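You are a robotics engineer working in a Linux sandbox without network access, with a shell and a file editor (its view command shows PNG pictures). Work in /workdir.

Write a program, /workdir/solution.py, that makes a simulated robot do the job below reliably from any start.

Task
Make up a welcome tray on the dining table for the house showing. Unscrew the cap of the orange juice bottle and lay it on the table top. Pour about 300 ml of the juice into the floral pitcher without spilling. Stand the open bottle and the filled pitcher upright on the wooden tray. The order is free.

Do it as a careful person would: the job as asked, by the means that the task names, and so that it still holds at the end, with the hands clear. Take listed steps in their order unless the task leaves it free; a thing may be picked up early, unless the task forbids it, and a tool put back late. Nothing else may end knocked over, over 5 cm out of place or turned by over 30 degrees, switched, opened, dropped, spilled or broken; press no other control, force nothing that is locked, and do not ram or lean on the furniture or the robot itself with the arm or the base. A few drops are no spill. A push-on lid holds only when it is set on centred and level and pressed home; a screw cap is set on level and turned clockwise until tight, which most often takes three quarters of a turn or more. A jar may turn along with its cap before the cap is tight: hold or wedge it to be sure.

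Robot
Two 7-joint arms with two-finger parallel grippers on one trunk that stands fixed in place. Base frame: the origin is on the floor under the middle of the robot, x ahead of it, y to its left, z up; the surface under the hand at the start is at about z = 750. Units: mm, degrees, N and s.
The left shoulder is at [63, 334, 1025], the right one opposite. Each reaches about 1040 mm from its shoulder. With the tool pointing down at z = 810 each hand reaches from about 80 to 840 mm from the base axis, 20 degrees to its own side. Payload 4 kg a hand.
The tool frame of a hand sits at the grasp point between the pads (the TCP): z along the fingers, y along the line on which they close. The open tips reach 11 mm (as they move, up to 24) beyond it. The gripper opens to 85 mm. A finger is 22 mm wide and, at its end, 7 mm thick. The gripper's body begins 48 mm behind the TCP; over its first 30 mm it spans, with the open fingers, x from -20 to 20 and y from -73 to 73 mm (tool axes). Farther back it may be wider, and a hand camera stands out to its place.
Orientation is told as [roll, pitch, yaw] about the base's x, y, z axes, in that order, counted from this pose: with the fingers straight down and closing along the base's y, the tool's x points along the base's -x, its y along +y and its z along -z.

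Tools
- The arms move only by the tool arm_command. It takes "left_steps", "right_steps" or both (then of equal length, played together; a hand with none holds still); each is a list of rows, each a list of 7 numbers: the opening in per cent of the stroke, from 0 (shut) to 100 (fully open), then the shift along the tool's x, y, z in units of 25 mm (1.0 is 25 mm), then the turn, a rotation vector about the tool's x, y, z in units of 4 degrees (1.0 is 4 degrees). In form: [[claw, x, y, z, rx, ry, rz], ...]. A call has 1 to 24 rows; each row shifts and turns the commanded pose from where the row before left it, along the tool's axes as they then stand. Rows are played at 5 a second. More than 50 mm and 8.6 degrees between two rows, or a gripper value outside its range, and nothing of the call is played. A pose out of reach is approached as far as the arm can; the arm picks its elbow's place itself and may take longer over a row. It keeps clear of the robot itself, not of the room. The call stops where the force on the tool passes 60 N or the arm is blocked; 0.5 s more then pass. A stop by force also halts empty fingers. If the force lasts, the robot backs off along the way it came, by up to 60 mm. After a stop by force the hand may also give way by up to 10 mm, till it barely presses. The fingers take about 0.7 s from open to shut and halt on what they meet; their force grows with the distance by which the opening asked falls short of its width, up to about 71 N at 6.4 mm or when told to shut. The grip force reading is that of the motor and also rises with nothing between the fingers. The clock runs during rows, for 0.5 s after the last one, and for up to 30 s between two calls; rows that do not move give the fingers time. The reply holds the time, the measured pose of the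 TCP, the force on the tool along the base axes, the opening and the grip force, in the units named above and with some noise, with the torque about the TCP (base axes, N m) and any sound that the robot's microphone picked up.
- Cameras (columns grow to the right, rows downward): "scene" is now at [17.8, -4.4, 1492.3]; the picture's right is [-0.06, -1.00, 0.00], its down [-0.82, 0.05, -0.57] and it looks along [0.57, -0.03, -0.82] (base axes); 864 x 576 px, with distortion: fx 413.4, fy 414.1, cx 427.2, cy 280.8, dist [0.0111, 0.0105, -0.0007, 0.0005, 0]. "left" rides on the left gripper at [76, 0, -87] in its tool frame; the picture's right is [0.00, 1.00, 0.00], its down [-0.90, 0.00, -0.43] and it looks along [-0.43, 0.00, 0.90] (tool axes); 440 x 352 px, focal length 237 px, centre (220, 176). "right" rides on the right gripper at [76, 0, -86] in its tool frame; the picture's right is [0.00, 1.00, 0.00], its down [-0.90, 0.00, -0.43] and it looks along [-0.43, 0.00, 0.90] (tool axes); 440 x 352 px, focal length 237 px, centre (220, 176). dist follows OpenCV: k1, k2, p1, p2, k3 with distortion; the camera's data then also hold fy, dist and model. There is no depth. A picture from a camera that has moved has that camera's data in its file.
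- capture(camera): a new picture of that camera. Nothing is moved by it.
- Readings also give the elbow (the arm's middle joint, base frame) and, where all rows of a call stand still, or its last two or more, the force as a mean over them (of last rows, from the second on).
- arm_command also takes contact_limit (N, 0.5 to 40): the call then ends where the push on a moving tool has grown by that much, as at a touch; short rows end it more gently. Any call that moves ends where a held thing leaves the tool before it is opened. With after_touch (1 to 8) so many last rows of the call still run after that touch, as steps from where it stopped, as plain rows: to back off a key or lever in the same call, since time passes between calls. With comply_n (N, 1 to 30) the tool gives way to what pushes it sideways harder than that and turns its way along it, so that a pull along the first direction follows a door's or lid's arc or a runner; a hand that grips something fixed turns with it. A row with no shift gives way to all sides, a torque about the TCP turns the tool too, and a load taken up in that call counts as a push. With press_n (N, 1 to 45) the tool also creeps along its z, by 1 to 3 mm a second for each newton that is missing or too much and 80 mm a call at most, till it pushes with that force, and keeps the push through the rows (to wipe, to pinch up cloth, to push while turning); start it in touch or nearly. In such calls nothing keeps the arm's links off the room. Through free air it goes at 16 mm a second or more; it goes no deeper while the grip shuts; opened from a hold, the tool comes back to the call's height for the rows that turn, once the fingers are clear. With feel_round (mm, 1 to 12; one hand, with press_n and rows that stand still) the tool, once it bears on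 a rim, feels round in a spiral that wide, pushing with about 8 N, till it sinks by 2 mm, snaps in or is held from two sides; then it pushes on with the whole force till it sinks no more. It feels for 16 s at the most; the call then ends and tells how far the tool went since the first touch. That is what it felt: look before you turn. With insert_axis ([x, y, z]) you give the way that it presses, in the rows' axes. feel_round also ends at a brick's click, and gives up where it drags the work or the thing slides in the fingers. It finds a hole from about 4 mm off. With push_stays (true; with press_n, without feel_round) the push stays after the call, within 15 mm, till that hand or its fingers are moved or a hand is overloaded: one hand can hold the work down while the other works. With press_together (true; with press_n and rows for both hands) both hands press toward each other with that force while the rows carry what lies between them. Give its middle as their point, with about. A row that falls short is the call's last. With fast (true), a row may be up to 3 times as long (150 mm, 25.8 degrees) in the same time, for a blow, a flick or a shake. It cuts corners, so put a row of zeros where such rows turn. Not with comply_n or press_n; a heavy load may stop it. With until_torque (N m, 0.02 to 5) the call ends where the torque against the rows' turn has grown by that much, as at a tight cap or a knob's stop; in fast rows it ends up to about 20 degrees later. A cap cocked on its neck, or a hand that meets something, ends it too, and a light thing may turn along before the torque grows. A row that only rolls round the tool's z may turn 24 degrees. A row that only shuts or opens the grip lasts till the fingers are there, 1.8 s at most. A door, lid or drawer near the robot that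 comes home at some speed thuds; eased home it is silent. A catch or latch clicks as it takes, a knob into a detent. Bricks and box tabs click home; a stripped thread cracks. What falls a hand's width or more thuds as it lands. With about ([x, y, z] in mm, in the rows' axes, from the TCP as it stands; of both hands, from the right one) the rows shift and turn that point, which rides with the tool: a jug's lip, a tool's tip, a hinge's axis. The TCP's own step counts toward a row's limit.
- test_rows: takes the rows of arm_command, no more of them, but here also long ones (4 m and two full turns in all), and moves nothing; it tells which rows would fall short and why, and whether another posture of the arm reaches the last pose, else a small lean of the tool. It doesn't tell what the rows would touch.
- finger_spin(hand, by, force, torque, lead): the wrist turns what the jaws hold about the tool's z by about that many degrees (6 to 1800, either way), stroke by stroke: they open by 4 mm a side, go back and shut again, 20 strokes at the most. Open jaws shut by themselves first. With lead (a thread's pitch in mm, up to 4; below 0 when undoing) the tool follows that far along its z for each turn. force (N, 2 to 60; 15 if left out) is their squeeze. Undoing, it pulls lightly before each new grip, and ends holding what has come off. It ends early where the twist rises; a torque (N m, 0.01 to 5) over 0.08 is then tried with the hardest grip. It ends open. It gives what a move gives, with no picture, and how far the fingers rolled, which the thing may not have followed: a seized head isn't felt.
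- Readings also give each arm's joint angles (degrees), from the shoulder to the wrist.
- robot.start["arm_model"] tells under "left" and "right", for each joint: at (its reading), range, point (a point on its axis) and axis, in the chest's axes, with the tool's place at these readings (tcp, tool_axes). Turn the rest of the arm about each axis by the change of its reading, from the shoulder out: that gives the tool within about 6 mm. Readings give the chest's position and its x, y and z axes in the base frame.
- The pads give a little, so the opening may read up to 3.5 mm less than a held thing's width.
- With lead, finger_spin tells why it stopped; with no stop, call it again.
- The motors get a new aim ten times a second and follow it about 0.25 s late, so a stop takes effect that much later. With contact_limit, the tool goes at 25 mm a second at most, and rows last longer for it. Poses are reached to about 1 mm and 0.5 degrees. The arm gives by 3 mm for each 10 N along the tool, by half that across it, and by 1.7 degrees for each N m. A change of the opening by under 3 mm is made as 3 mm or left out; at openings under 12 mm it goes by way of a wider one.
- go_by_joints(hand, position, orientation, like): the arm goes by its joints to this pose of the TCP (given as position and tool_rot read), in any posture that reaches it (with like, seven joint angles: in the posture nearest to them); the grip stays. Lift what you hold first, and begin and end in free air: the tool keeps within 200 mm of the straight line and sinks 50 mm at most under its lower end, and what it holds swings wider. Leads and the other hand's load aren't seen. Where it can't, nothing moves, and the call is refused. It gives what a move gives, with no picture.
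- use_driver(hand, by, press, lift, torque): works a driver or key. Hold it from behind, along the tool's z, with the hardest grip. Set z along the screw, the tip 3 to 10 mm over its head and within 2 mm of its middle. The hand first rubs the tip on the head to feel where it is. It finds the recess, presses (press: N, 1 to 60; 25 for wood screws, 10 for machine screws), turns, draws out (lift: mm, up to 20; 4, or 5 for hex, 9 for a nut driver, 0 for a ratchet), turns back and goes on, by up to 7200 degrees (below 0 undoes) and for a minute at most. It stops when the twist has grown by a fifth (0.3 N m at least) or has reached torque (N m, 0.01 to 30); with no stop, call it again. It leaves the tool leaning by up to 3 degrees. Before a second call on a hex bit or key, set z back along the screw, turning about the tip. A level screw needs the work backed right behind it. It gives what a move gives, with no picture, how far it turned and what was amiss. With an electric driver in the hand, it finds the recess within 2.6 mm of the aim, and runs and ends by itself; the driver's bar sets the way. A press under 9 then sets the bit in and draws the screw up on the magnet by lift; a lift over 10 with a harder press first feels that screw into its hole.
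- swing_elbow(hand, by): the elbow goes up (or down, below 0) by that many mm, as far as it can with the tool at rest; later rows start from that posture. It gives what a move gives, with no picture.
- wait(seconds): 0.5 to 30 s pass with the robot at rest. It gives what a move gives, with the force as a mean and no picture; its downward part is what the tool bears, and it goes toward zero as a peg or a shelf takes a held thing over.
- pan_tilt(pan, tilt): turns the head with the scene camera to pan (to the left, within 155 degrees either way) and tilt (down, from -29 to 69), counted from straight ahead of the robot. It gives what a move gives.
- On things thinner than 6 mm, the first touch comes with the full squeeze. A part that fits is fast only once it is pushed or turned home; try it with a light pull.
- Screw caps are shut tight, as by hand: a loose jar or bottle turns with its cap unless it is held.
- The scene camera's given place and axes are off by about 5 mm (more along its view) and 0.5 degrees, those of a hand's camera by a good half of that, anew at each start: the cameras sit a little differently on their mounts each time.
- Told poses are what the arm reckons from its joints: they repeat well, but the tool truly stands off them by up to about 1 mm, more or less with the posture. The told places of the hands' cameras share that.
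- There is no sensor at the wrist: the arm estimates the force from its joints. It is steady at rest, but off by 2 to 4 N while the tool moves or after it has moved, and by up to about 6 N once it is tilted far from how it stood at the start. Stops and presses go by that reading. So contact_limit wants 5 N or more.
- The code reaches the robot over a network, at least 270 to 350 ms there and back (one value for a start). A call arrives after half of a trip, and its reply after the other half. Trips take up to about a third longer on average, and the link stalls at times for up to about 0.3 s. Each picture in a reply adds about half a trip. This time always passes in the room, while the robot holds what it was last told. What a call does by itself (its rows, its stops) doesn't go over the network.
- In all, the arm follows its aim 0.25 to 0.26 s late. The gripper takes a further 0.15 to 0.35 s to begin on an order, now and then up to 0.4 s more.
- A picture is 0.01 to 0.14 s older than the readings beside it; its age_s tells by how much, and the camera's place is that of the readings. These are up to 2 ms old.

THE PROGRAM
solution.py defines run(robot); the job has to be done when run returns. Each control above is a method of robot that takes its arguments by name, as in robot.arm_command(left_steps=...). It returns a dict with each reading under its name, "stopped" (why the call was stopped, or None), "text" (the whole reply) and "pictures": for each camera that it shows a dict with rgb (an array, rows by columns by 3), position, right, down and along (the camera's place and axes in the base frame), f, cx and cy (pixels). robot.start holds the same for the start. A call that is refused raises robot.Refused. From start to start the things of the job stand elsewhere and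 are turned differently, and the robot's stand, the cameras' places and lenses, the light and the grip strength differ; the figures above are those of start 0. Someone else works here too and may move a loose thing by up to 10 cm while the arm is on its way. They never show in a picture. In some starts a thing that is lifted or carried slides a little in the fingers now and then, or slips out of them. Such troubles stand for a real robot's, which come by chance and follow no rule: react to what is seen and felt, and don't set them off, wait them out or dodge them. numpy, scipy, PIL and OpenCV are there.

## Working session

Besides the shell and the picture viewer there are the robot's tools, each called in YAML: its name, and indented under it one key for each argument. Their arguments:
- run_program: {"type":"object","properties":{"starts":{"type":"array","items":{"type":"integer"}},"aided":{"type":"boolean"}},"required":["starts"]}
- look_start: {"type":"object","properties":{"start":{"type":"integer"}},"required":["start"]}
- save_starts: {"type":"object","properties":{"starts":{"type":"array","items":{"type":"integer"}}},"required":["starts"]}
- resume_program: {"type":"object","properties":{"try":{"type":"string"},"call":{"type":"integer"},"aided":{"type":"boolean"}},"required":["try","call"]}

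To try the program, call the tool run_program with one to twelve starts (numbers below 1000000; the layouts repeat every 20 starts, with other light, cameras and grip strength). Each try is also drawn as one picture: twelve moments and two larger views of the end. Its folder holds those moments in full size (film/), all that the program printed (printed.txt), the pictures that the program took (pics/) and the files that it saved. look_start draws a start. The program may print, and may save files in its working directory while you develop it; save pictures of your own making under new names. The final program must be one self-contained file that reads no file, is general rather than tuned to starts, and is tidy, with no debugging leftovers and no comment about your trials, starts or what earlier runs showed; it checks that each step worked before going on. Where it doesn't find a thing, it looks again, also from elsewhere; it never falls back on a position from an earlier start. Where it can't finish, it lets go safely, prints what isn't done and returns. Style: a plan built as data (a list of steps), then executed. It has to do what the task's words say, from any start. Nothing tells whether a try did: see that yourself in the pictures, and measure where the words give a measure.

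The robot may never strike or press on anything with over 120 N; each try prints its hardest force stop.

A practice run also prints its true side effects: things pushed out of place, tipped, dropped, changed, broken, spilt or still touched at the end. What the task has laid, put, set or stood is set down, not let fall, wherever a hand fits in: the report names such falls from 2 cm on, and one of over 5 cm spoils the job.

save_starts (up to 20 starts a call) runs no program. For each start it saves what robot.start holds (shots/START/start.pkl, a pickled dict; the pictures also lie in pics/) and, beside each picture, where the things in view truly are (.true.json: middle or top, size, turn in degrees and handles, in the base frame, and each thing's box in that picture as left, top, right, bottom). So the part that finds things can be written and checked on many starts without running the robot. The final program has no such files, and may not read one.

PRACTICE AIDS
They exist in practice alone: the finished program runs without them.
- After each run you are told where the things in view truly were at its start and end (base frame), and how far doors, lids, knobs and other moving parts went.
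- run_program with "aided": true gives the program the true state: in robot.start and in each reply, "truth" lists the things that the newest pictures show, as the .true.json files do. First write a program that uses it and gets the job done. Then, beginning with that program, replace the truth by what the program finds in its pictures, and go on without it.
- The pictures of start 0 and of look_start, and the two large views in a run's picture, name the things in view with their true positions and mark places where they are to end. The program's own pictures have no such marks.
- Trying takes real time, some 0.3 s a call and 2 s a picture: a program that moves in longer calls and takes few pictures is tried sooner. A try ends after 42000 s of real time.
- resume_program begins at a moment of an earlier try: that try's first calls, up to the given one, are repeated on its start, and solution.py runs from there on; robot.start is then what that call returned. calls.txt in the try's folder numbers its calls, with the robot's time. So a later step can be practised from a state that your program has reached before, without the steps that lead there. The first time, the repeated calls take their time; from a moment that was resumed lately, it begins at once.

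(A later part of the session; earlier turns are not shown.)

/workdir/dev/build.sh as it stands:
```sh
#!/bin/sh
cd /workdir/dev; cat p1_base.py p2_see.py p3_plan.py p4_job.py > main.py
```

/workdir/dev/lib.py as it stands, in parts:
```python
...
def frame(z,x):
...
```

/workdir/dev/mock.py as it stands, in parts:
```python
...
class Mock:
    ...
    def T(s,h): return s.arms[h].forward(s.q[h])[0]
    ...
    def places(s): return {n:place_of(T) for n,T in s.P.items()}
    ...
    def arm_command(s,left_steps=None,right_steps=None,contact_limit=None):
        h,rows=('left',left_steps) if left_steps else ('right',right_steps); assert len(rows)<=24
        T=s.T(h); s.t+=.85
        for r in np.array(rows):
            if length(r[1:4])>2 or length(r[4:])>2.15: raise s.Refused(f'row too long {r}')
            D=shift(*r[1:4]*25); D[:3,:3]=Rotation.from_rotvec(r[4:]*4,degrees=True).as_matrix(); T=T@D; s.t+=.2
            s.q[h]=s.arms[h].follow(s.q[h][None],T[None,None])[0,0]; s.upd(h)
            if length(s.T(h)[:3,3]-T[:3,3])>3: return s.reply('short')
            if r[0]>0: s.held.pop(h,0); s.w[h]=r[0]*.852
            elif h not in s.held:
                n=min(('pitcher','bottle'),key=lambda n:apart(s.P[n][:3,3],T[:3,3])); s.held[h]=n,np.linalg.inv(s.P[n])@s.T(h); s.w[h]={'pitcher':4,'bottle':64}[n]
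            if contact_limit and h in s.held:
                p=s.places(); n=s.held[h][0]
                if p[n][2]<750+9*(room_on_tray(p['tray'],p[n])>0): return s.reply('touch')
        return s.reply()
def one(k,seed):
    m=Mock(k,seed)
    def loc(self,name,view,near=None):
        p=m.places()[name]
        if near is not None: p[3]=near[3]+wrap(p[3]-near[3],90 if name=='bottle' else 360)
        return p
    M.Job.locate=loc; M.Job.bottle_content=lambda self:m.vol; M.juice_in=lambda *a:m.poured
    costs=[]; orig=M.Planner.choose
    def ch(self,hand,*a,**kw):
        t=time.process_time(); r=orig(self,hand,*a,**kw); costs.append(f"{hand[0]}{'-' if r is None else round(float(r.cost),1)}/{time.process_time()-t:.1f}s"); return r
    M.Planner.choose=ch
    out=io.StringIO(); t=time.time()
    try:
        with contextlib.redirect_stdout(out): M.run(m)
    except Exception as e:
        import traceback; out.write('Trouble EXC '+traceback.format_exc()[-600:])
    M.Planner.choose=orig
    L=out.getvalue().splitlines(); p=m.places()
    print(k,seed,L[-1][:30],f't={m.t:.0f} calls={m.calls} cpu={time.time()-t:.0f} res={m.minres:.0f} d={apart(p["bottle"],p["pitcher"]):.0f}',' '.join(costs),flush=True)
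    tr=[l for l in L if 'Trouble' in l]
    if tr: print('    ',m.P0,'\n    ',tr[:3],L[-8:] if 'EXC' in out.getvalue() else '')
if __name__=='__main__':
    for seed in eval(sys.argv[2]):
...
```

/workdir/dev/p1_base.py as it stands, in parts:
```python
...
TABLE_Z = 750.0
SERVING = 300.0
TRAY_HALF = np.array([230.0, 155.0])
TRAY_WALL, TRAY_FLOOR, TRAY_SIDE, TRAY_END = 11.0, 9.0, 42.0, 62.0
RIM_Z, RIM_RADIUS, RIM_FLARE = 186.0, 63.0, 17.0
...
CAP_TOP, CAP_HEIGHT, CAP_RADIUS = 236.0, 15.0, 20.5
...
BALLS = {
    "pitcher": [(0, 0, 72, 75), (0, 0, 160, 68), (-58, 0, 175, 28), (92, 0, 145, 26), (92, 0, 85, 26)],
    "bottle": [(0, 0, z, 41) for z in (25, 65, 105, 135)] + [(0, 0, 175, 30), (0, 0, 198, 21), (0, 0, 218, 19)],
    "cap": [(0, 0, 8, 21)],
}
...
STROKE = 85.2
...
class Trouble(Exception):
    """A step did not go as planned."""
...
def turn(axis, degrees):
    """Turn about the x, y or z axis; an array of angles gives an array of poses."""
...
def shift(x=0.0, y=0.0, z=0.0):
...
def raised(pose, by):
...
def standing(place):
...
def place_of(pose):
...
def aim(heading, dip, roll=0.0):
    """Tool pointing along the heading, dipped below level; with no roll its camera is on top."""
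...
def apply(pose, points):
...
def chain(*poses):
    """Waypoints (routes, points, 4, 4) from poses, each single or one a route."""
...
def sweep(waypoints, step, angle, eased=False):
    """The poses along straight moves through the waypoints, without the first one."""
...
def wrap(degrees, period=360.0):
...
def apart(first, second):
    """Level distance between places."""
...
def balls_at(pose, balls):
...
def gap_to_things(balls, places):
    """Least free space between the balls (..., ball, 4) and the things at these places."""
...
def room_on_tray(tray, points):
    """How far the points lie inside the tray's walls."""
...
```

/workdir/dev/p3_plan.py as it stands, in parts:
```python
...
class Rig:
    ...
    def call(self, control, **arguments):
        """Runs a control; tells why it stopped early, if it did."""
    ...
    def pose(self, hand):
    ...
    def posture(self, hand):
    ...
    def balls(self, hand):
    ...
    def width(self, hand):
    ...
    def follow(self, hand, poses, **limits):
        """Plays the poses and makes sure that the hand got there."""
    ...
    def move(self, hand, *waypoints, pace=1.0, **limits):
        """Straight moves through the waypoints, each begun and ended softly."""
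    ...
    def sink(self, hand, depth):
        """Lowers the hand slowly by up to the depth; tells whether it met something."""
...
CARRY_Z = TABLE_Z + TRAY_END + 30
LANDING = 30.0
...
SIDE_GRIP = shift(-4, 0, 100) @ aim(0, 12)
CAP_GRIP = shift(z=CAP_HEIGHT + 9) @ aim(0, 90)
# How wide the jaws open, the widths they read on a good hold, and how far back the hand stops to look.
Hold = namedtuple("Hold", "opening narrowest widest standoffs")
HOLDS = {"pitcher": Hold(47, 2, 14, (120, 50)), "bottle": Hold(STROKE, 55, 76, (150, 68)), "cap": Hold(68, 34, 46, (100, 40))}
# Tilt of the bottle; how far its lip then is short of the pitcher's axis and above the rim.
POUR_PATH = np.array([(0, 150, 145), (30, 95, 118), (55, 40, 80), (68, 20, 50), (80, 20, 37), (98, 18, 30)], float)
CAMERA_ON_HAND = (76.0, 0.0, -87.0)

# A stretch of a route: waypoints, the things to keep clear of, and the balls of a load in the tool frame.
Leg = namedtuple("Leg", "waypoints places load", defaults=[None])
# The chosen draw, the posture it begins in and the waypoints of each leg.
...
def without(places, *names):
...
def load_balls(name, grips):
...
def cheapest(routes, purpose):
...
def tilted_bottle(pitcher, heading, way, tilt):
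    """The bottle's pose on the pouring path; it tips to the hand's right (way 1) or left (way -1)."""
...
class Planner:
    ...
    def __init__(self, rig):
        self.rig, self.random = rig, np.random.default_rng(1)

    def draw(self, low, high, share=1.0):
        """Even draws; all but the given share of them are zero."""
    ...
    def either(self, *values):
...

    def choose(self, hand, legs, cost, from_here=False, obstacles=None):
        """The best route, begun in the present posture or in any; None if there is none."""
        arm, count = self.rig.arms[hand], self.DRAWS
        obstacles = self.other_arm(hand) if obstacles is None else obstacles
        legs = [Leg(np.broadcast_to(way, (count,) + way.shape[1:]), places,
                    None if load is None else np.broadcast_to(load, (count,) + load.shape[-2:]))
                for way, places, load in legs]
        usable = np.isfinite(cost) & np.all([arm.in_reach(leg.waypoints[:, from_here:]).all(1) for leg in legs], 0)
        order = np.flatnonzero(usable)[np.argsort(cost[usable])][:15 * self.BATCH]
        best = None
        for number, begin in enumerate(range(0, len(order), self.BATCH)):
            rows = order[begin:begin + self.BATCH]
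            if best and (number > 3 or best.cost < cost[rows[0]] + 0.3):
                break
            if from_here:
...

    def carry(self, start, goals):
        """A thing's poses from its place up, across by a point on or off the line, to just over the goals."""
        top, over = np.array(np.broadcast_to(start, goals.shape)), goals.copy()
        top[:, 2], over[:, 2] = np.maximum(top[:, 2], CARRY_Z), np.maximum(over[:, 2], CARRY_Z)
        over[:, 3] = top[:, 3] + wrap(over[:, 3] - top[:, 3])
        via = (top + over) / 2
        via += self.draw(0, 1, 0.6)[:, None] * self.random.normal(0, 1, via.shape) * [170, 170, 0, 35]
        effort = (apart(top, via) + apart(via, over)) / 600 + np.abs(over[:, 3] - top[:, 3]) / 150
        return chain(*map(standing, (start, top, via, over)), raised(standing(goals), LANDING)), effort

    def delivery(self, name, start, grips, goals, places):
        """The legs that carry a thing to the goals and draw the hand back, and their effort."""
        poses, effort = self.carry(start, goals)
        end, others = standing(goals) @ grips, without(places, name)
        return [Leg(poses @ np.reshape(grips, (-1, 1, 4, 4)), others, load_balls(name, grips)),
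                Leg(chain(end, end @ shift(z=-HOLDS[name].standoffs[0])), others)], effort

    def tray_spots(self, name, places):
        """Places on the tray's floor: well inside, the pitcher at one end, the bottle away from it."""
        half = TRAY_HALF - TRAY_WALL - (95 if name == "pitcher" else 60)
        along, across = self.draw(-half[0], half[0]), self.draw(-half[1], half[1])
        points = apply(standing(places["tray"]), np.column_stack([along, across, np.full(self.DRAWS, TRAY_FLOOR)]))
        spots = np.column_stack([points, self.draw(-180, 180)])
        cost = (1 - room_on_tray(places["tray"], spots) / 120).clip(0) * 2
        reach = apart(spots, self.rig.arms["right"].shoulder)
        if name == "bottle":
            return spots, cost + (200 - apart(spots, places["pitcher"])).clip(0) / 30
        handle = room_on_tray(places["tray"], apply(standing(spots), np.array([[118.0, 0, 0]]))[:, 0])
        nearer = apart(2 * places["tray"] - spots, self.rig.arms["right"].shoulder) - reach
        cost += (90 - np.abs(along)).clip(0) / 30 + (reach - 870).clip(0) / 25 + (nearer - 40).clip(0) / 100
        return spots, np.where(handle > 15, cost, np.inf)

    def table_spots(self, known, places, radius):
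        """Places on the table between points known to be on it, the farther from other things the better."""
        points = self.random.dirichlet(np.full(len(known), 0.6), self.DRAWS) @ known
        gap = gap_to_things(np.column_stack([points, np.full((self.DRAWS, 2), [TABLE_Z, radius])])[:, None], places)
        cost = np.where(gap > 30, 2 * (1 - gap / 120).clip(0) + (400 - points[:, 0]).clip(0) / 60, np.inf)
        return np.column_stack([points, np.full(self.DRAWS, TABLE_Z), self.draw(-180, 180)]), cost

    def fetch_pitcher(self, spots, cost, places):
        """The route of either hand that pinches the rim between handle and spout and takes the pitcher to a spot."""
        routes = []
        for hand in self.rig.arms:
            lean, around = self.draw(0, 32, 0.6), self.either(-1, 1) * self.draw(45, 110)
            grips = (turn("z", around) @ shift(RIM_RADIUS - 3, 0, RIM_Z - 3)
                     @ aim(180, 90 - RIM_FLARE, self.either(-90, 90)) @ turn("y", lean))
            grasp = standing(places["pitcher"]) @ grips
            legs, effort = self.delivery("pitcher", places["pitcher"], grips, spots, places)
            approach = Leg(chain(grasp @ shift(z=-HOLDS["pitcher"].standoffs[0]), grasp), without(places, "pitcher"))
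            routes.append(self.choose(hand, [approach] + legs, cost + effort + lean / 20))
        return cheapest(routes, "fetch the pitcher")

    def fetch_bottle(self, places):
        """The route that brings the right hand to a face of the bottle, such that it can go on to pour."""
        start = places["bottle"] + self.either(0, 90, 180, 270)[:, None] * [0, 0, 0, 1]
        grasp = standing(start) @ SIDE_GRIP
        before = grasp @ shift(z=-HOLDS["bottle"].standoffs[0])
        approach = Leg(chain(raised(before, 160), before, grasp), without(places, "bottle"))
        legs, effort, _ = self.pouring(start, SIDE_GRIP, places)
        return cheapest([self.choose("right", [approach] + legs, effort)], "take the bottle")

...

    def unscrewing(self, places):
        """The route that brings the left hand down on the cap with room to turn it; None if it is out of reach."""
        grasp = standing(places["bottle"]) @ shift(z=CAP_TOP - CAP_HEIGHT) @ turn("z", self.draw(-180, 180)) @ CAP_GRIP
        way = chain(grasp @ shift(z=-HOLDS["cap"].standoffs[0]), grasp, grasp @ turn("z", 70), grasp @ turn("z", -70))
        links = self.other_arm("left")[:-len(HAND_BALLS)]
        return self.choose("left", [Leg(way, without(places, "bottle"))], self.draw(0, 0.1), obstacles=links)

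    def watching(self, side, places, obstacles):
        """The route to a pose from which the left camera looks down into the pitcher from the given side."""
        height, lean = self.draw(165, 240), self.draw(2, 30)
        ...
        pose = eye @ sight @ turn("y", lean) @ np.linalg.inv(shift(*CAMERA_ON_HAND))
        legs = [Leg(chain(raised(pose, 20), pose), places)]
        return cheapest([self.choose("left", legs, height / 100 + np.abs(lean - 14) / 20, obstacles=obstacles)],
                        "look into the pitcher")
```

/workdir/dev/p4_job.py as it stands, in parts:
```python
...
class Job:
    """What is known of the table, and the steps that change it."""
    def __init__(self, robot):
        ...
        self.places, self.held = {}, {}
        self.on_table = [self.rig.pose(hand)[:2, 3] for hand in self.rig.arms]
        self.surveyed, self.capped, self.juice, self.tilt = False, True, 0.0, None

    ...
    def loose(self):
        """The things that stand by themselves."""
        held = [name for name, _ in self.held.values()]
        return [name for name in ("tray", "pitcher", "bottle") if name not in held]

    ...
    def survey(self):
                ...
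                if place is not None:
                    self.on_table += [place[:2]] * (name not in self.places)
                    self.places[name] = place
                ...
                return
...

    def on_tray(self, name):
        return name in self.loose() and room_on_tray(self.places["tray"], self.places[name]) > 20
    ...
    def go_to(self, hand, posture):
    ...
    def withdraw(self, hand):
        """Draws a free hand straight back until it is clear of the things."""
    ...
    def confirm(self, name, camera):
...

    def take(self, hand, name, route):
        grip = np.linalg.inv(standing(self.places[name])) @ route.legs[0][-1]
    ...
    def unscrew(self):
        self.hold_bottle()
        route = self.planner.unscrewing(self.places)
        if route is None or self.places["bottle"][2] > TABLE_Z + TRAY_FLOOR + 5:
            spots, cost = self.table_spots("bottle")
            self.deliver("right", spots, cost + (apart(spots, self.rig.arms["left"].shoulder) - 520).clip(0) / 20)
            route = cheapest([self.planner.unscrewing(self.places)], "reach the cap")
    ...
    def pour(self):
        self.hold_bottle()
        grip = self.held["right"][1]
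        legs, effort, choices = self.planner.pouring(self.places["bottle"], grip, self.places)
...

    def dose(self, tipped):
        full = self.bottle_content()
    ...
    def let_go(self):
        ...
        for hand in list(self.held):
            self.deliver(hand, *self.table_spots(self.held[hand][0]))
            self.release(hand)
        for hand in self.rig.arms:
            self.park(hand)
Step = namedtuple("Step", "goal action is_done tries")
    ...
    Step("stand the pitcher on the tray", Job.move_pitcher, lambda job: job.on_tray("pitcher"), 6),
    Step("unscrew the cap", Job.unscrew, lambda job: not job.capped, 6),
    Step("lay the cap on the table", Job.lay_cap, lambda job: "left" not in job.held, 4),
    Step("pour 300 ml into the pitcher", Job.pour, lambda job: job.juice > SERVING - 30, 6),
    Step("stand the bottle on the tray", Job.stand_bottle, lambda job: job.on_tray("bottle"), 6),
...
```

```bash
cd /workdir; python3 - <<'E'
s=open('dev/p3_plan.py').read()
a=s.index("    def carry(self, start, goals):"); b=s.index("    def unscrewing(self, places):")
new='''    def tray_spots(self, name, places):
        """Places on the tray's floor: well inside, the pitcher at one end, the bottle away from it."""
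        half = TRAY_HALF - TRAY_WALL - (95 if name == "pitcher" else 60)
        along, across = self.draw(-half[0], half[0]), self.draw(-half[1], half[1])
        points = apply(standing(places["tray"]), np.column_stack([along, across, np.full(self.DRAWS, TRAY_FLOOR)]))
        spots = np.column_stack([points, self.draw(-180, 180)])
        cost = 2 * (1 - room_on_tray(places["tray"], spots) / 120).clip(0)
        if name == "bottle":
            spots[:, 3] = self.draw(-10, 130)
            return spots, cost + (200 - apart(spots, places["pitcher"])).clip(0) / 30
        handle = room_on_tray(places["tray"], apply(standing(spots), np.array([[118.0, 0, 0]]))[:, 0])
        reach, other_end = (apart(at, self.rig.arms["right"].shoulder) for at in (spots, 2 * places["tray"] - spots))
        cost += (90 - np.abs(along)).clip(0) / 30 + (reach - 900).clip(0) / 30 + (other_end - reach).clip(0) / 60
        return spots, np.where(handle > 15, cost, np.inf)

    def table_spots(self, name, places, known):
        """Places on the table between points known to be on it, the farther from other things the better."""
        points = self.random.dirichlet(np.full(len(known), 0.3), self.DRAWS) @ known
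        foot = np.column_stack([points, np.full((self.DRAWS, 2), [TABLE_Z, BALLS[name][0][3]])])
        gap = gap_to_things(foot[:, None], without(places, name))
        cost = np.where(gap > 35, 2 * (1 - gap / 120).clip(0) + (400 - points[:, 0]).clip(0) / 40, np.inf)
        return np.column_stack([foot[:, :3], self.draw(-180, 180)]), cost

    def carry(self, name, start, grips, goals, places):
        """The leg that takes a thing up, across by a point on or off the line, and to just over the goals."""
        top, over = np.array(np.broadcast_to(start, goals.shape)), goals.copy()
        top[:, 2], over[:, 2] = np.maximum(top[:, 2], CARRY_Z), np.maximum(over[:, 2], CARRY_Z)
        over[:, 3] = top[:, 3] + wrap(over[:, 3] - top[:, 3])
        via = (top + over) / 2
        via += self.draw(0, 1, 0.5)[:, None] * self.random.normal(0, 1, via.shape) * [170, 170, 0, 35]
        poses = chain(*map(standing, (start, top, via, over)), raised(standing(goals), LANDING))
        effort = (apart(top, via) + apart(via, over)) / 600 + np.abs(over[:, 3] - top[:, 3]) / 150
        return Leg(poses @ np.reshape(grips, (-1, 1, 4, 4)), without(places, name), load_balls(name, grips), effort)

    def delivery(self, name, start, grips, spots, places):
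        """The legs that carry a thing to one of the spots and draw the hand back."""
        goals, cost = spots
        end = standing(goals) @ grips
        back = Leg(chain(end, end @ shift(z=-HOLDS[name].standoffs[0])), without(places, name), cost=cost)
        return [self.carry(name, start, grips, goals, places), back]

    def pouring(self, start, grip, places):
        """The legs that bring the held bottle beside the pitcher and tip it, with their headings and ways."""
        heading, way = self.draw(-20, 130), self.either(-1, 1)
        poses = chain(*[tilted_bottle(places["pitcher"], heading, way, tilt) for tilt in POUR_PATH[:, 0]])
        carry = self.carry("bottle", start, grip, place_of(poses[:, 0]), places)
        over_spout = (1 - np.abs(wrap(heading + 90 * way - places["pitcher"][3], 180)) / 50).clip(0)
        legs = [carry._replace(waypoints=carry.waypoints[:, :4]), Leg(poses @ grip, carry.places, cost=2 * over_spout)]
        return legs, np.column_stack([heading, way])

    def to_serving_place(self, start, grip, places):
        """The legs that carry the bottle to a spot on the tray from which the hand can go on to pour."""
        spots, cost = self.tray_spots("bottle", places)
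        carry = self.carry("bottle", start, grip, spots, places)
        onward, _ = self.pouring(spots + [0, 0, LANDING, 0], grip, places)
        return [carry._replace(cost=carry.cost + cost)] + onward

    def side_approach(self, start, places):
        grasp = standing(start) @ SIDE_GRIP
        before = grasp @ shift(z=-HOLDS["bottle"].standoffs[0])
        return Leg(chain(raised(before, 160), before, grasp), without(places, "bottle"))

    def fetch_from_side(self, places, onward):
        """The route that brings the right hand to a face of the bottle and on through the onward legs, or None."""
        start = places["bottle"] + self.either(0, 90, 180, 270)[:, None] * [0, 0, 0, 1]
        return self.choose("right", [self.side_approach(start, places)] + onward(start))

    def handy_spots(self, places):
        """A spot on the tray where the right hand can take the bottle and pour, in the bottle's four turns."""
        spots, cost = self.tray_spots("bottle", places)
        legs = [self.side_approach(spots, places)._replace(cost=cost)] + self.pouring(spots, SIDE_GRIP, places)[0]
        spot = spots[cheapest([self.choose("right", legs)], "pour").draw]
        return spot + self.either(0, 90, 180, 270)[:, None] * [0, 0, 0, 1], 0.0

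    def fetch_from_above(self, name, spots, places):
        """The route of either hand that takes the pitcher by its rim, or the bottle by its top, to one of the spots."""
        routes = []
        for hand in self.rig.arms:
            lean = self.draw(0, 35, 0.6)
            if name == "pitcher":
                on_rim = turn("z", self.either(-1, 1) * self.draw(45, 110)) @ shift(RIM_RADIUS - 3, 0, RIM_Z - 3)
                grips = on_rim @ aim(180, 90 - RIM_FLARE, self.either(-90, 90)) @ turn("y", lean)
            else:
                grips = shift(z=CAP_TOP - 12) @ aim(self.draw(-180, 180), 90 - lean)
            grasp = standing(places[name]) @ grips
            approach = Leg(chain(grasp @ shift(z=-120), grasp), without(places, name), cost=lean / 20)
            routes.append(self.choose(hand, [approach] + self.delivery(name, places[name], grips, spots, places)))
        return cheapest(routes, f"fetch the {name}")

'''
s=s[:a]+new+s[b:]
s=s.replace('''# A stretch of a route: waypoints, the things to keep clear of, and the balls of a load in the tool frame.
Leg = namedtuple("Leg", "waypoints places load", defaults=[None])''','''# A stretch of a route: waypoints, the things to keep clear of, the balls of a load in the tool frame, its cost.
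Leg = namedtuple("Leg", "waypoints places load cost", defaults=[None, 0.0])''')
s=s.replace("def choose(self, hand, legs, cost, from_here=False, obstacles=None):","def choose(self, hand, legs, from_here=False, obstacles=None):")
s=s.replace('''        legs = [Leg(np.broadcast_to(way''','''        cost = np.zeros(count) + sum(leg.cost for leg in legs)
        legs = [Leg(np.broadcast_to(way''').replace("for way, places, load in legs]","for way, places, load, _ in legs]")
s=s.replace('''[Leg(way, without(places, "bottle"))], self.draw(0, 0.1), obstacles=links)''','''[Leg(way, without(places, "bottle"))], obstacles=links)''')
s=s.replace('''        legs = [Leg(chain(raised(pose, 20), pose), places)]
        return cheapest([self.choose("left", legs, height / 100 + np.abs(lean - 14) / 20, obstacles=obstacles)],
                        "look into the pitcher")''','''        leg = Leg(chain(pose, pose), places, cost=height / 100 + np.abs(lean - 14) / 20)
        return cheapest([self.choose("left", [leg], obstacles=obstacles)], "look into the pitcher")''')
s=s.replace('''Hold = namedtuple("Hold", "opening narrowest widest standoffs")
HOLDS = {"pitcher": Hold(47, 2, 14, (120, 50)), "bottle": Hold(STROKE, 55, 76, (150, 68)), "cap": Hold(68, 34, 46, (100, 40))}''','''Hold = namedtuple("Hold", "opening narrowest widest standoffs")
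BY_RIM, BY_BODY, BY_TOP = Hold(47, 2, 14, (120, 50)), Hold(STROKE, 55, 76, (150, 68)), Hold(68, 28, 46, (120, 55))
# What a hand holds.
Load = namedtuple("Load", "name grip hold")''')
s=s.replace('HOLDS[name].standoffs[0]','120').replace('HOLDS["bottle"]','BY_BODY').replace('HOLDS["cap"]','BY_TOP')
open('dev/p3_plan.py','w').write(s)

s=open('dev/p4_job.py').read()
s=s.replace("held = [name for name, _ in self.held.values()]","held = [load.name for load in self.held.values()]")
a=s.index("    def take(self, hand, name, route):"); b=s.index("    def dose(self, tipped):")
new='''    def take(self, name, hold, route):
        hand, grip = route.hand, np.linalg.inv(standing(self.places[name])) @ route.legs[0][-1]
        self.rig.grip(hand, hold.opening)
        self.go_to(hand, route.posture)
        if hold is BY_BODY:
            self.confirm(name, hand)
        self.approach(hand, name, grip, hold)
        self.held[hand] = Load(name, grip, hold)
        self.rig.grip(hand, 0)
        self.check_hold(hand)

    def holds(self, hand):
        hold = self.held[hand].hold
        return hold.narrowest < self.rig.width(hand) < hold.widest

    def track(self, hand):
        load = self.held[hand]
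        self.places[load.name] = place_of(self.rig.pose(hand) @ np.linalg.inv(load.grip))

    def check_hold(self, hand):
        self.track(hand)
        if not self.holds(hand):
            raise Trouble(f"the {self.held[hand].name} is not in the {hand} hand")

    def carry(self, hand, legs, purpose):
        """Finds a route through the legs from where the hand is and carries its load along the first one."""
        route = cheapest([self.planner.choose(hand, legs, from_here=True)], purpose)
        for waypoint in route.legs[0][1:]:
            self.rig.move(hand, waypoint, pace=0.6)
            self.check_hold(hand)
        return route

    def ground(self, name):
        return TABLE_Z + TRAY_FLOOR * (room_on_tray(self.places["tray"], self.places[name]) > 0)

    def land(self, hand):
        """Lowers the held thing until it stands."""
        name = self.held[hand].name
        ground = self.ground(name)
        for _ in range(4):
            before = self.places[name][2]
            touched = self.rig.sink(hand, min(before - ground + 12, 60))
            self.check_hold(hand)
            height = self.places[name][2] - ground
            if touched and (height < 5 or (height < LANDING and before - self.places[name][2] < 2.5)):
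                self.places[name][2] = ground
                self.held[hand] = self.held[hand]._replace(grip=np.linalg.inv(standing(self.places[name])) @ self.rig.pose(hand))
                return
        raise Trouble(f"the {name} found no footing")

    def release(self, hand):
        self.rig.grip(hand, self.held.pop(hand).hold.opening)
        self.withdraw(hand)
        self.surveyed = False

    def deliver(self, hand, spots):
        """Carries the held thing to the best of the spots, stands it there and lets go."""
        name, grip, _ = self.held[hand]
        self.carry(hand, self.planner.delivery(name, self.places[name], grip, spots, self.places), f"set the {name} down")
        self.land(hand)
        self.release(hand)

    def table_spots(self, name):
        return self.planner.table_spots(name, self.places, np.array(self.on_table))

    def holder(self, name):
        return next((hand for hand, load in self.held.items() if load.name == name), None)

    # -- the steps

    def move_pitcher(self):
        spots = self.planner.tray_spots("pitcher", self.places)
        if not self.holder("pitcher"):
            self.take("pitcher", BY_RIM, self.planner.fetch_from_above("pitcher", spots, self.places))
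        self.deliver(self.holder("pitcher"), spots)

    def hold_bottle(self):
        """Takes the bottle by its body; where the right hand can't, first moves it by its top."""
        def onward(start):
            if self.capped and not self.on_tray("bottle"):
                return self.planner.to_serving_place(start, SIDE_GRIP, self.places)
            return self.planner.pouring(start, SIDE_GRIP, self.places)[0]

        if not self.holder("bottle"):
            route = self.planner.fetch_from_side(self.places, onward)
            if route:
                self.places["bottle"] = place_of(route.legs[0][-1] @ np.linalg.inv(SIDE_GRIP))
                return self.take("bottle", BY_BODY, route)
        spots = self.planner.handy_spots(self.places)
        if not self.holder("bottle"):
            self.take("bottle", BY_TOP, self.planner.fetch_from_above("bottle", spots, self.places))
        self.deliver(self.holder("bottle"), spots)

    def has_bottle(self):
        return "right" in self.held and self.held["right"].hold is BY_BODY

    def unscrew(self):
        if abs(self.places["bottle"][2] - TABLE_Z - TRAY_FLOOR) > 4:
            legs = self.planner.to_serving_place(self.places["bottle"], self.held["right"].grip, self.places)
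            self.carry("right", legs, "bring the bottle to the tray")
            self.land("right")
        route = cheapest([self.planner.unscrewing(self.places)], "reach the cap")
        grip = np.linalg.inv(standing(self.places["bottle"])) @ route.legs[0][1]
        self.rig.grip("left", BY_TOP.opening)
        self.go_to("left", route.posture)
        self.approach("left", "bottle", grip, BY_TOP)
        for _ in range(3):
            stopped = self.rig.call("finger_spin", hand="left", by=-900, force=40, torque=3, lead=-3)
            if stopped:
                break
        self.held["left"] = Load("cap", CAP_GRIP, BY_TOP)
        self.rig.grip("left", 0)
        self.check_hold("left")
        self.rig.move("left", raised(self.rig.pose("left"), 45), pace=0.3, contact_limit=15)
        self.check_hold("left")
        self.capped = False

    def lay_cap(self):
        self.deliver("left", self.table_spots("cap"))

    def pour(self):
        grip = self.held["right"].grip
        legs, choices = self.planner.pouring(self.places["bottle"], grip, self.places)
        route = self.carry("right", legs, "pour")
        heading, way = choices[route.draw]
        path = sweep(route.legs[1][None], 45, 14)
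        swept = [self.rig.arms["right"].balls(self.rig.arms["right"].follow(self.rig.posture("right")[None], path)),
                 balls_at(path, load_balls("bottle", grip))]
        obstacles = np.concatenate([balls.reshape(-1, 4) for balls in swept])
        self.go_to("left", self.planner.watching(heading - 90 * way, self.places, obstacles).posture)
        self.confirm("pitcher", "left")
        self.dose(lambda tilt: tilted_bottle(self.places["pitcher"], heading, way, tilt) @ grip)
        self.surveyed = False

'''
s=s[:a]+new+s[b:]
s=s.replace('''        self.hold_bottle()
        self.deliver("right", *self.planner.tray_spots("bottle", self.places))
        self.release("right")
        self.surveyed = False
''','''        self.deliver("right", self.planner.tray_spots("bottle", self.places))
''')
s=s.replace('''            self.deliver(hand, *self.table_spots(self.held[hand][0]))
            self.release(hand)
''','''            self.deliver(hand, self.table_spots(self.held[hand].name))
''')
s=s.replace('self.held["right"][1]','self.held["right"].grip')
s=s.replace('''    Step("unscrew the cap",''','''    Step("take hold of the bottle", Job.hold_bottle, lambda job: job.has_bottle() or (job.served() and job.on_tray("bottle")), 9),
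    Step("unscrew the cap",''').replace("lambda job: job.juice > SERVING - 30, 6","Job.served, 6")
s=s.replace('''    def on_tray(self, name):''','''    def served(self):
        return self.juice > SERVING - 30

    def on_tray(self, name):''')
open('dev/p4_job.py','w').write(s)
s=open('dev/mock.py').read()
s=s.replace("s.w[h]={'pitcher':4,'bottle':64}[n]","s.w[h]={'pitcher':4,'bottle':64 if T[2,3]<900 else 40}[n]")
open('dev/mock.py','w').write(s)
E
cat > dev/mk.sh <<'E'
#!/bin/sh
export OMP_NUM_THREADS=1 OPENBLAS_NUM_THREADS=1
cd /workdir; dev/build.sh
python3 dev/mock.py "range(0,10)" "$1" > v/m1.txt 2>&1 &
python3 dev/mock.py "range(10,20)" "$1" > v/m2.txt 2>&1
wait; cat v/m1.txt v/m2.txt
E
chmod +x dev/mk.sh; dev/mk.sh "[0]" | cut -c1-420
```

```text
0 0 main.Trouble: there is no free t=129 calls=51 cpu=9 res=10 d=207 l1.7/0.2s r2.8/0.1s l1.0/0.1s r3.7/0.2s r3.1/0.4s l0.0/0.0s l-/1.3s l-/1.3s l-/1.4s l-/1.4s r-/1.7s
     {'tray': array([545., 298., 750.,  -9.]), 'pitcher': array([ 499.4, -300.6,  750. , -105. ]), 'bottle': array([ 301., -303.,  750.,  178.])} 
     ['Trouble: there is no free way to set the cap down', 'Trouble: there is no free way to set the cap down', 'Trouble: there is no free way to set the cap down'] ['  File "/workdir/dev/main.py", line 774, in deliver', '    self.carry(hand, self.planner.delivery(name, self.places[name], grip, spots, self.places), f"set the {name} down")', '    ~~~~~~~~~~^^^^^^^^^^^^^^^^^^^^^^^^^^^^^^^^^^^^^^^^^^^^^^^^^^^^^^^^^^^^^^
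1 0 Done. t=244 calls=94 cpu=3 res=10 d=211 l2.8/0.2s r4.3/0.1s l1.7/0.2s r1.9/0.1s r1.8/0.2s l0.0/0.0s l4.6/0.3s r0.7/0.2s l4.5/0.0s r0.9/0.1s
2 0 Not done: lay the cap on the t t=179 calls=73 cpu=7 res=10 d=516 l0.9/0.1s r2.7/0.1s l0.9/0.1s r3.2/0.1s r2.8/0.2s l0.1/0.0s l-/1.3s l-/1.3s l-/1.3s l-/1.3s r4.5/0.4s l2.6/0.3s
     {'tray': array([523., 297., 750.,  95.]), 'pitcher': array([ 462.2, -117.6,  750. , -115. ]), 'bottle': array([ 541., -332.,  750.,   21.])} 
     ['Trouble: there is no free way to set the cap down', 'Trouble: there is no free way to set the cap down', 'Trouble: there is no free way to set the cap down'] 
3 0 Done. t=268 calls=107 cpu=5 res=8 d=206 l2.0/0.1s r3.0/0.1s l1.3/0.2s r-/0.1s r3.1/0.2s l0.8/0.1s r1.7/0.1s l0.8/0.1s r2.7/0.3s l0.0/0.0s l-/1.3s l4.8/1.0s r1.5/0.3s l1.7/0.0s r0.9/0.1s
     {'tray': array([468., 279., 750., -90.]), 'pitcher': array([ 493.1, -290.5,  750. , -104. ]), 'bottle': array([340., -86., 750., -14.])} 
     ['Trouble: there is no free way to set the cap down'] 
4 0 Done. t=240 calls=91 cpu=3 res=10 d=199 l2.3/0.1s r-/0.0s l2.1/0.1s r2.4/0.1s r2.0/0.2s l0.0/0.0s l4.4/0.8s r0.8/0.2s l5.0/0.0s r0.8/0.0s
5 0 Done. t=246 calls=95 cpu=4 res=5 d=212 l1.3/0.1s r3.3/0.1s l1.0/0.1s r4.8/0.3s r3.0/0.6s l0.0/0.0s l4.0/0.4s r1.5/0.3s l4.9/0.0s r1.3/0.2s
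6 0 main.Trouble: there is no free t=158 calls=69 cpu=9 res=7 d=205 l3.5/0.3s r3.7/0.2s l2.1/0.4s r-/0.0s r1.9/0.2s l1.1/0.1s r2.0/0.1s l0.7/0.1s r1.6/0.3s l0.0/0.0s l-/1.4s l-/1.4s l-/1.4s l-/1.4s r-/1.0s
     {'tray': array([600., 250., 750.,   0.]), 'pitcher': array([ 441.7, -220.2,  750. ,  -99. ]), 'bottle': array([ 584.,    2.,  750., -145.])} 
     ['Trouble: there is no free way to set the cap down', 'Trouble: there is no free way to set the cap down', 'Trouble: there is no free way to set the cap down'] ['  File "/workdir/dev/main.py", line 774, in deliver', '    self.carry(hand, self.planner.delivery(name, self.places[name], grip, spots, self.places), f"set the {name} down")', '    ~~~~~~~~~~^^^^^^^^^^^^^^^^^^^^^^^^^^^^^^^^^^^^^^^^^^^^^^^^^^^^^^^^^^^^^^
7 0 Done. t=244 calls=90 cpu=3 res=3 d=229 l0.8/0.1s r2.3/0.1s l0.6/0.1s r5.1/0.2s r2.7/0.2s l0.1/0.0s l4.6/0.4s r0.9/0.3s l4.3/0.0s r1.5/0.3s
8 0 Done. t=252 calls=94 cpu=3 res=6 d=211 l0.7/0.1s r2.6/0.1s l0.5/0.1s r6.4/0.2s r3.2/0.4s l0.1/0.0s l3.8/0.3s r1.0/0.3s l1.9/0.0s r1.8/0.3s
9 0 Done. t=235 calls=90 cpu=3 res=10 d=211 l2.7/0.1s r3.0/0.1s l1.0/0.1s r3.0/0.1s r2.7/0.3s l0.0/0.0s l4.1/0.3s r1.6/0.3s l4.3/0.0s r0.8/0.0s
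10 0 Not done: lay the cap on the t t=191 calls=79 cpu=8 res=10 d=524 l4.5/0.5s r3.4/0.3s r2.7/0.4s r2.3/0.1s r1.9/0.2s l0.0/0.0s l-/1.2s l-/1.2s l-/1.3s l-/1.3s r3.9/0.4s l4.3/0.3s
     {'tray': array([421., 261., 750., -69.]), 'pitcher': array([ 448.9, -333.2,  750. , -174. ]), 'bottle': array([ 395., -128.,  750.,  178.])} 
     ['Trouble: there is no free way to set the cap down', 'Trouble: there is no free way to set the cap down', 'Trouble: there is no free way to set the cap down'] 
11 0 main.Trouble: there is no free t=144 calls=63 cpu=8 res=10 d=203 l2.4/0.1s r3.0/0.1s l0.9/0.1s r-/0.1s r1.7/0.2s l0.8/0.1s r2.2/0.1s l0.8/0.1s r1.6/0.3s l0.0/0.0s l-/1.3s l-/1.2s l-/1.3s l-/1.3s r-/1.2s
     {'tray': array([650., 250., 750.,   0.]), 'pitcher': array([ 601.2, -228.4,  750. ,  -77. ]), 'bottle': array([388., -67., 750., -25.])} 
     ['Trouble: there is no free way to set the cap down', 'Trouble: there is no free way to set the cap down', 'Trouble: there is no free way to set the cap down'] ['  File "/workdir/dev/main.py", line 774, in deliver', '    self.carry(hand, self.planner.delivery(name, self.places[name], grip, spots, self.places), f"set the {name} down")', '    ~~~~~~~~~~^^^^^^^^^^^^^^^^^^^^^^^^^^^^^^^^^^^^^^^^^^^^^^^^^^^^^^^^^^^^^^
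12 0 main.Trouble: there is no free t=123 calls=51 cpu=7 res=7 d=202 l0.8/0.1s r3.0/0.1s l0.6/0.1s r3.3/0.1s r1.6/0.2s l0.1/0.0s l-/1.2s l-/1.2s l-/1.2s l-/1.3s r-/1.0s
     {'tray': array([650., 200., 750.,   0.]), 'pitcher': array([ 624.6, -100. ,  750. ,  -92. ]), 'bottle': array([ 484., -215.,  750.,   14.])} 
     ['Trouble: there is no free way to set the cap down', 'Trouble: there is no free way to set the cap down', 'Trouble: there is no free way to set the cap down'] ['  File "/workdir/dev/main.py", line 774, in deliver', '    self.carry(hand, self.planner.delivery(name, self.places[name], grip, spots, self.places), f"set the {name} down")', '    ~~~~~~~~~~^^^^^^^^^^^^^^^^^^^^^^^^^^^^^^^^^^^^^^^^^^^^^^^^^^^^^^^^^^^^^^
13 0 Not done: unscrew the cap t=129 calls=67 cpu=2 res=10 d=356 l2.6/0.1s r4.8/0.0s l2.3/0.1s r-/0.0s r2.1/0.2s l1.9/0.1s r-/0.0s l1.3/0.1s r1.5/0.4s l-/0.0s l-/0.0s l-/0.0s l-/0.0s l-/0.0s l-/0.0s r0.5/0.1s
     {'tray': array([ 630.,  374.,  750., -178.]), 'pitcher': array([ 649., -100.,  750.,    0.]), 'bottle': array([ 319., -151.,  750.,   -3.])} 
     ['Trouble: there is no free way to reach the cap', 'Trouble: there is no free way to reach the cap', 'Trouble: there is no free way to reach the cap'] 
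14 0 Not done: unscrew the cap t=128 calls=67 cpu=2 res=10 d=386 l2.9/0.1s r2.7/0.1s r2.5/0.1s r-/0.4s r3.1/0.3s l2.0/0.1s r3.8/0.0s l1.0/0.1s r2.5/0.3s l-/0.0s l-/0.0s l-/0.0s l-/0.0s l-/0.0s l-/0.0s r0.9/0.1s
     {'tray': array([650., 200., 750.,   0.]), 'pitcher': array([ 548.8, -300.4,  750. ,  -53. ]), 'bottle': array([ 374., -218.,  750., -146.])} 
     ['Trouble: there is no free way to reach the cap', 'Trouble: there is no free way to reach the cap', 'Trouble: there is no free way to reach the cap'] 
15 0 Done. t=237 calls=94 cpu=6 res=5 d=209 l0.7/0.1s r2.8/0.1s l0.6/0.1s r2.4/0.1s r2.1/0.3s l0.0/0.0s l-/1.3s l-/1.3s l5.4/0.3s r0.6/0.2s l4.6/0.0s r1.1/0.1s
     {'tray': array([650., 200., 750.,   0.]), 'pitcher': array([ 608.6, -161. ,  750. ,   92. ]), 'bottle': array([437., -21., 750., 168.])} 
     ['Trouble: there is no free way to set the cap down', 'Trouble: there is no free way to set the cap down'] 
16 0 Not done: lay the cap on the t t=195 calls=87 cpu=7 res=9 d=368 l2.5/0.1s r1.2/0.1s r1.1/0.1s r-/0.0s r1.8/0.1s l2.4/0.2s r1.5/0.2s r1.5/0.2s r0.8/0.2s l0.0/0.0s l-/1.1s l-/1.1s l-/1.2s l-/1.1s r3.7/0.4s l3.0/0.3s
     {'tray': array([600., 150., 750.,   0.]), 'pitcher': array([ 564.4, -307. ,  750. ,   88. ]), 'bottle': array([ 373., -188.,  750., -107.])} 
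     ['Trouble: there is no free way to set the cap down', 'Trouble: there is no free way to set the cap down', 'Trouble: there is no free way to set the cap down'] 
17 0 Done. t=265 calls=105 cpu=3 res=10 d=198 l1.3/0.1s r5.5/0.1s l1.1/0.1s r-/0.1s r1.6/0.2s l0.8/0.1s r-/0.0s l0.8/0.1s r1.6/0.2s l0.0/0.0s l4.7/0.5s r1.0/0.2s l5.0/0.0s r0.8/0.0s
18 0 Done. t=239 calls=91 cpu=3 res=10 d=197 l1.6/0.1s r2.8/0.1s l1.2/0.1s r3.6/0.1s r2.1/0.2s l0.1/0.0s l3.5/0.3s r0.9/0.3s l4.0/0.0s r1.5/0.3s
19 0 main.Trouble: there is no free t=152 calls=67 cpu=8 res=10 d=232 l3.9/0.1s r4.4/0.1s l2.1/0.1s r-/0.1s r2.2/0.2s l0.8/0.1s r2.0/0.1s l0.8/0.1s r1.2/0.2s l0.0/0.0s l-/1.3s l-/1.2s l-/1.2s l-/1.2s r-/1.2s
     {'tray': array([ 593.,  376.,  750., -173.]), 'pitcher': array([ 572., -222.,  750.,  -45.]), 'bottle': array([357.,  -5., 750., 148.])} 
     ['Trouble: there is no free way to set the cap down', 'Trouble: there is no free way to set the cap down', 'Trouble: there is no free way to set the cap down'] ['  File "/workdir/dev/main.py", line 774, in deliver', '    self.carry(hand, self.planner.delivery(name, self.places[name], grip, spots, self.places), f"set the {name} down")', '    ~~~~~~~~~~^^^^^^^^^^^^^^^^^^^^^^^^^^^^^^^^^^^^^^^^^^^^^^^^^^^^^^^^^^^^^^
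```

```bash
cd /workdir; python3 - <<'E'
s=open('dev/p3_plan.py').read()
s=s.replace('''        self.rig, self.random = rig, np.random.default_rng(1)
''','''        self.rig, self.random = rig, np.random.default_rng(1)
        self.on_table = [rig.pose(hand)[:2, 3] for hand in rig.arms]
''')
s=s.replace('''    def table_spots(self, name, places, known):
        """Places on the table between points known to be on it, the farther from other things the better."""
        points = self.random.dirichlet(np.full(len(known), 0.3), self.DRAWS) @ known
''','''    def table_spots(self, name, places):
        """Places on the table between and a little beyond where things were found, well away from them."""
        low, high = np.min(self.on_table, 0), np.max(self.on_table, 0)
        points = np.column_stack([self.draw(low[0] + 40, high[0] + 120), self.draw(low[1], high[1])])
''')
s=s.replace('''        return np.column_stack([foot[:, :3], self.draw(-180, 180)]), cost
''','''        return np.column_stack([foot[:, :3], self.draw(-180, 180)]), cost

    def serving_spots(self, places):
        """Places for the bottle, on the tray or the table, where the left hand reaches its cap."""
        (spots, cost), (others, other_cost) = self.tray_spots("bottle", places), self.table_spots("bottle", places)
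        spots[::2, :3], cost[::2] = others[::2, :3], other_cost[::2]
        return spots, cost + (apart(spots, self.rig.arms["left"].shoulder) - 530).clip(0) / 10
''')
s=s.replace('''        via = (top + over) / 2
''','''        via = (top + over) / 2
        via[:, 2] = top[:, 2]
        over[:, 2] += self.draw(0, 1) * (top[:, 2] - over[:, 2])
''')
s=s.replace('''a spot on the tray from which the hand can go on to pour."""
        spots, cost = self.tray_spots("bottle", places)''','''a spot where it can be opened, and on from there to pour."""
        spots, cost = self.serving_spots(places)''')
s=s.replace('''"""A spot on the tray where the right hand can take the bottle and pour, in the bottle's four turns."""
        spots, cost = self.tray_spots("bottle", places)''','''"""A spot where the right hand can take the bottle and go on to pour, in the bottle's four turns."""
        spots, cost = self.serving_spots(places)
        cost += apart(spots, places["bottle"]) / 300''')
open('dev/p3_plan.py','w').write(s)
s=open('dev/p4_job.py').read()
s=s.replace('''        self.on_table = [self.rig.pose(hand)[:2, 3] for hand in self.rig.arms]
''','')
s=s.replace("self.on_table +=","self.planner.on_table +=")
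s=s.replace('''    def table_spots(self, name):
        return self.planner.table_spots(name, self.places, np.array(self.on_table))

''','')
s=s.replace('self.table_spots("cap")','self.planner.table_spots("cap", self.places)').replace('self.table_spots(self.held[hand].name)','self.planner.table_spots(self.held[hand].name, self.places)')
s=s.replace('''if self.capped and not self.on_tray("bottle"):''','''if self.capped and apart(self.places["bottle"], self.rig.arms["left"].shoulder) > 560:''')
s=s.replace('''        if abs(self.places["bottle"][2] - TABLE_Z - TRAY_FLOOR) > 4:
            legs = self.planner.to_serving_place(self.places["bottle"], self.held["right"].grip, self.places)
            self.carry("right", legs, "bring the bottle to the tray")
            self.land("right")
        route = cheapest([self.planner.unscrewing(self.places)], "reach the cap")
''','''        route = self.places["bottle"][2] < self.ground("bottle") + 4 and self.planner.unscrewing(self.places)
        if not route or route.cost > 1.5:
            legs = self.planner.to_serving_place(self.places["bottle"], self.held["right"].grip, self.places)
            self.carry("right", legs, "bring the bottle within the left hand's reach")
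            self.land("right")
            route = cheapest([self.planner.unscrewing(self.places)], "reach the cap")
''')
open('dev/p4_job.py','w').write(s)
s=open('dev/mock.py').read()
s=s.replace("if tr: print('    ',m.P0,'\\n    ',tr[:3],L[-8:] if 'EXC' in out.getvalue() else '')","if tr: print('    ',tr[:2],L[-3:] if 'EXC' in out.getvalue() and 'Trouble' not in L[-1] else '')")
open('dev/mock.py','w').write(s)
E
dev/mk.sh "[0]" | cut -c1-320
```

```text
0 0 Done. t=236 calls=89 cpu=3 res=10 d=202 l1.3/0.2s r2.6/0.1s l1.1/0.1s r4.2/0.2s l-/0.0s r2.9/0.2s l0.0/0.0s l2.6/0.3s r1.9/0.4s l2.1/0.0s r0.8/0.0s
1 0 Done. t=244 calls=93 cpu=3 res=9 d=220 l2.2/0.1s r4.2/0.1s l1.9/0.2s r1.9/0.1s l-/0.0s r1.9/0.2s l0.1/0.0s l4.0/0.4s r0.6/0.2s l4.5/0.0s r0.8/0.1s
2 0 Done. t=247 calls=90 cpu=3 res=9 d=196 l0.9/0.1s r2.7/0.1s l0.9/0.1s r4.1/0.1s l-/0.0s r3.3/0.2s l0.0/0.0s l2.7/0.4s r0.9/0.3s l1.7/0.0s r1.4/0.3s
3 0 Done. t=270 calls=106 cpu=4 res=10 d=227 l2.0/0.1s r2.9/0.1s l1.2/0.1s r-/0.1s r3.8/0.2s l0.2/0.0s r0.2/0.0s l0.2/0.0s r1.6/0.4s l0.1/0.0s l2.5/0.4s r1.8/0.4s l1.8/0.0s r1.8/0.3s
4 0 Done. t=224 calls=86 cpu=3 res=10 d=201 l2.3/0.1s r8.3/0.0s l1.9/0.1s r2.2/0.2s l0.0/0.0s l2.5/0.3s r2.1/0.4s r1.7/0.3s l5.3/0.0s r0.8/0.0s
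     ['Trouble: the right hand did not get through: short'] 
5 0 Done. t=229 calls=85 cpu=3 res=10 d=202 l1.3/0.1s r3.4/0.1s l1.0/0.1s r2.1/0.2s l0.0/0.0s l2.5/0.3s r2.1/0.4s l1.7/0.0s r4.3/0.3s
6 0 Done. t=267 calls=104 cpu=3 res=9 d=197 l3.1/0.2s r3.1/0.1s r2.6/0.1s r-/0.0s r4.1/0.1s l0.7/0.1s r0.7/0.1s l0.4/0.1s r1.1/0.2s l0.0/0.0s l3.2/0.3s r1.3/0.3s l1.9/0.0s r2.0/0.3s
7 0 Done. t=248 calls=94 cpu=3 res=3 d=203 l0.7/0.1s r2.4/0.1s l0.6/0.1s r8.5/0.1s l-/0.0s r3.0/0.2s l0.2/0.0s l3.2/0.4s r1.5/0.2s l4.7/0.0s r1.5/0.2s
8 0 Done. t=249 calls=94 cpu=5 res=2 d=239 l0.7/0.1s r2.5/0.1s l0.5/0.1s r26.9/0.3s l-/0.0s r2.9/0.2s l0.0/0.0s l2.7/0.4s r1.0/0.3s l1.8/0.0s r2.0/0.3s
     ['Trouble: there is no free way for the right arm', 'Trouble: there is no free way for the right arm'] 
9 0 Done. t=225 calls=86 cpu=2 res=10 d=202 l2.7/0.1s r2.8/0.1s l1.0/0.1s r1.6/0.1s l0.0/0.1s l3.0/0.4s r1.6/0.2s l4.9/0.0s r0.7/0.1s
10 0 Done. t=242 calls=89 cpu=4 res=4 d=237 l3.3/0.5s r5.5/0.3s l3.7/0.5s r1.6/0.1s l1.0/0.2s l2.7/0.4s r1.5/0.5s l1.7/0.0s r1.5/0.3s
11 0 Done. t=255 calls=103 cpu=3 res=10 d=195 l2.3/0.1s r2.9/0.1s l0.8/0.1s r-/0.1s r2.1/0.1s l0.3/0.0s r0.3/0.0s l0.3/0.0s r1.3/0.1s l0.2/0.0s l2.6/0.3s r1.2/0.4s l4.9/0.0s r0.8/0.0s
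12 0 Done. t=238 calls=92 cpu=3 res=7 d=204 l0.7/0.1s r2.8/0.1s l0.6/0.1s r3.5/0.1s l-/0.0s r2.1/0.2s l0.0/0.0s l3.5/0.4s r0.7/0.2s l4.8/0.0s r0.9/0.1s
13 0 Done. t=253 calls=99 cpu=3 res=10 d=210 l2.6/0.1s r4.9/0.0s l2.2/0.1s r-/0.0s r2.4/0.1s l0.5/0.1s r1.3/0.2s l0.5/0.1s r1.2/0.3s l0.0/0.0s l2.8/0.4s r1.2/0.4s l1.7/0.0s r0.8/0.0s
14 0 Done. t=275 calls=111 cpu=4 res=8 d=214 l2.9/0.1s r2.8/0.1s r2.6/0.1s r-/0.2s r5.7/0.1s l0.7/0.1s r0.3/0.0s r0.3/0.0s r15.7/0.3s l0.7/0.2s l2.9/0.4s r1.0/0.3s l1.8/0.0s r3.5/0.3s
15 0 Done. t=223 calls=85 cpu=3 res=8 d=201 l0.6/0.1s r2.2/0.1s l0.6/0.1s r1.6/0.3s l0.0/0.0s l3.3/0.4s r1.6/0.3s l4.3/0.0s r0.7/0.0s
16 0 Done. t=263 calls=107 cpu=3 res=9 d=205 l2.3/0.1s r1.4/0.1s r1.2/0.1s r-/0.0s r2.8/0.1s l2.4/0.2s r1.7/0.2s r1.7/0.2s r0.7/0.1s l0.0/0.0s l3.6/0.3s r0.6/0.2s l2.7/0.0s r0.7/0.0s
17 0 Done. t=256 calls=103 cpu=3 res=10 d=203 l1.3/0.1s r4.0/0.1s l1.0/0.1s r-/0.1s r2.2/0.1s l0.4/0.0s r0.4/0.0s l0.4/0.0s r1.7/0.4s l0.0/0.0s l2.5/0.3s r2.0/0.4s l4.1/0.0s r1.2/0.2s
18 0 Done. t=248 calls=94 cpu=3 res=6 d=202 l1.8/0.1s r3.0/0.1s l1.7/0.2s r4.7/0.2s l-/0.0s r2.6/0.2s l0.0/0.1s l2.9/0.5s r1.1/0.3s l5.0/0.0s r1.4/0.3s
19 0 Done. t=257 calls=104 cpu=3 res=6 d=199 l3.7/0.1s r4.7/0.1s l2.1/0.1s r-/0.2s r1.9/0.1s l0.4/0.0s r0.6/0.0s l0.4/0.0s r1.3/0.1s l0.0/0.1s l2.5/0.4s r1.2/0.2s l4.2/0.0s r0.7/0.1s
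```

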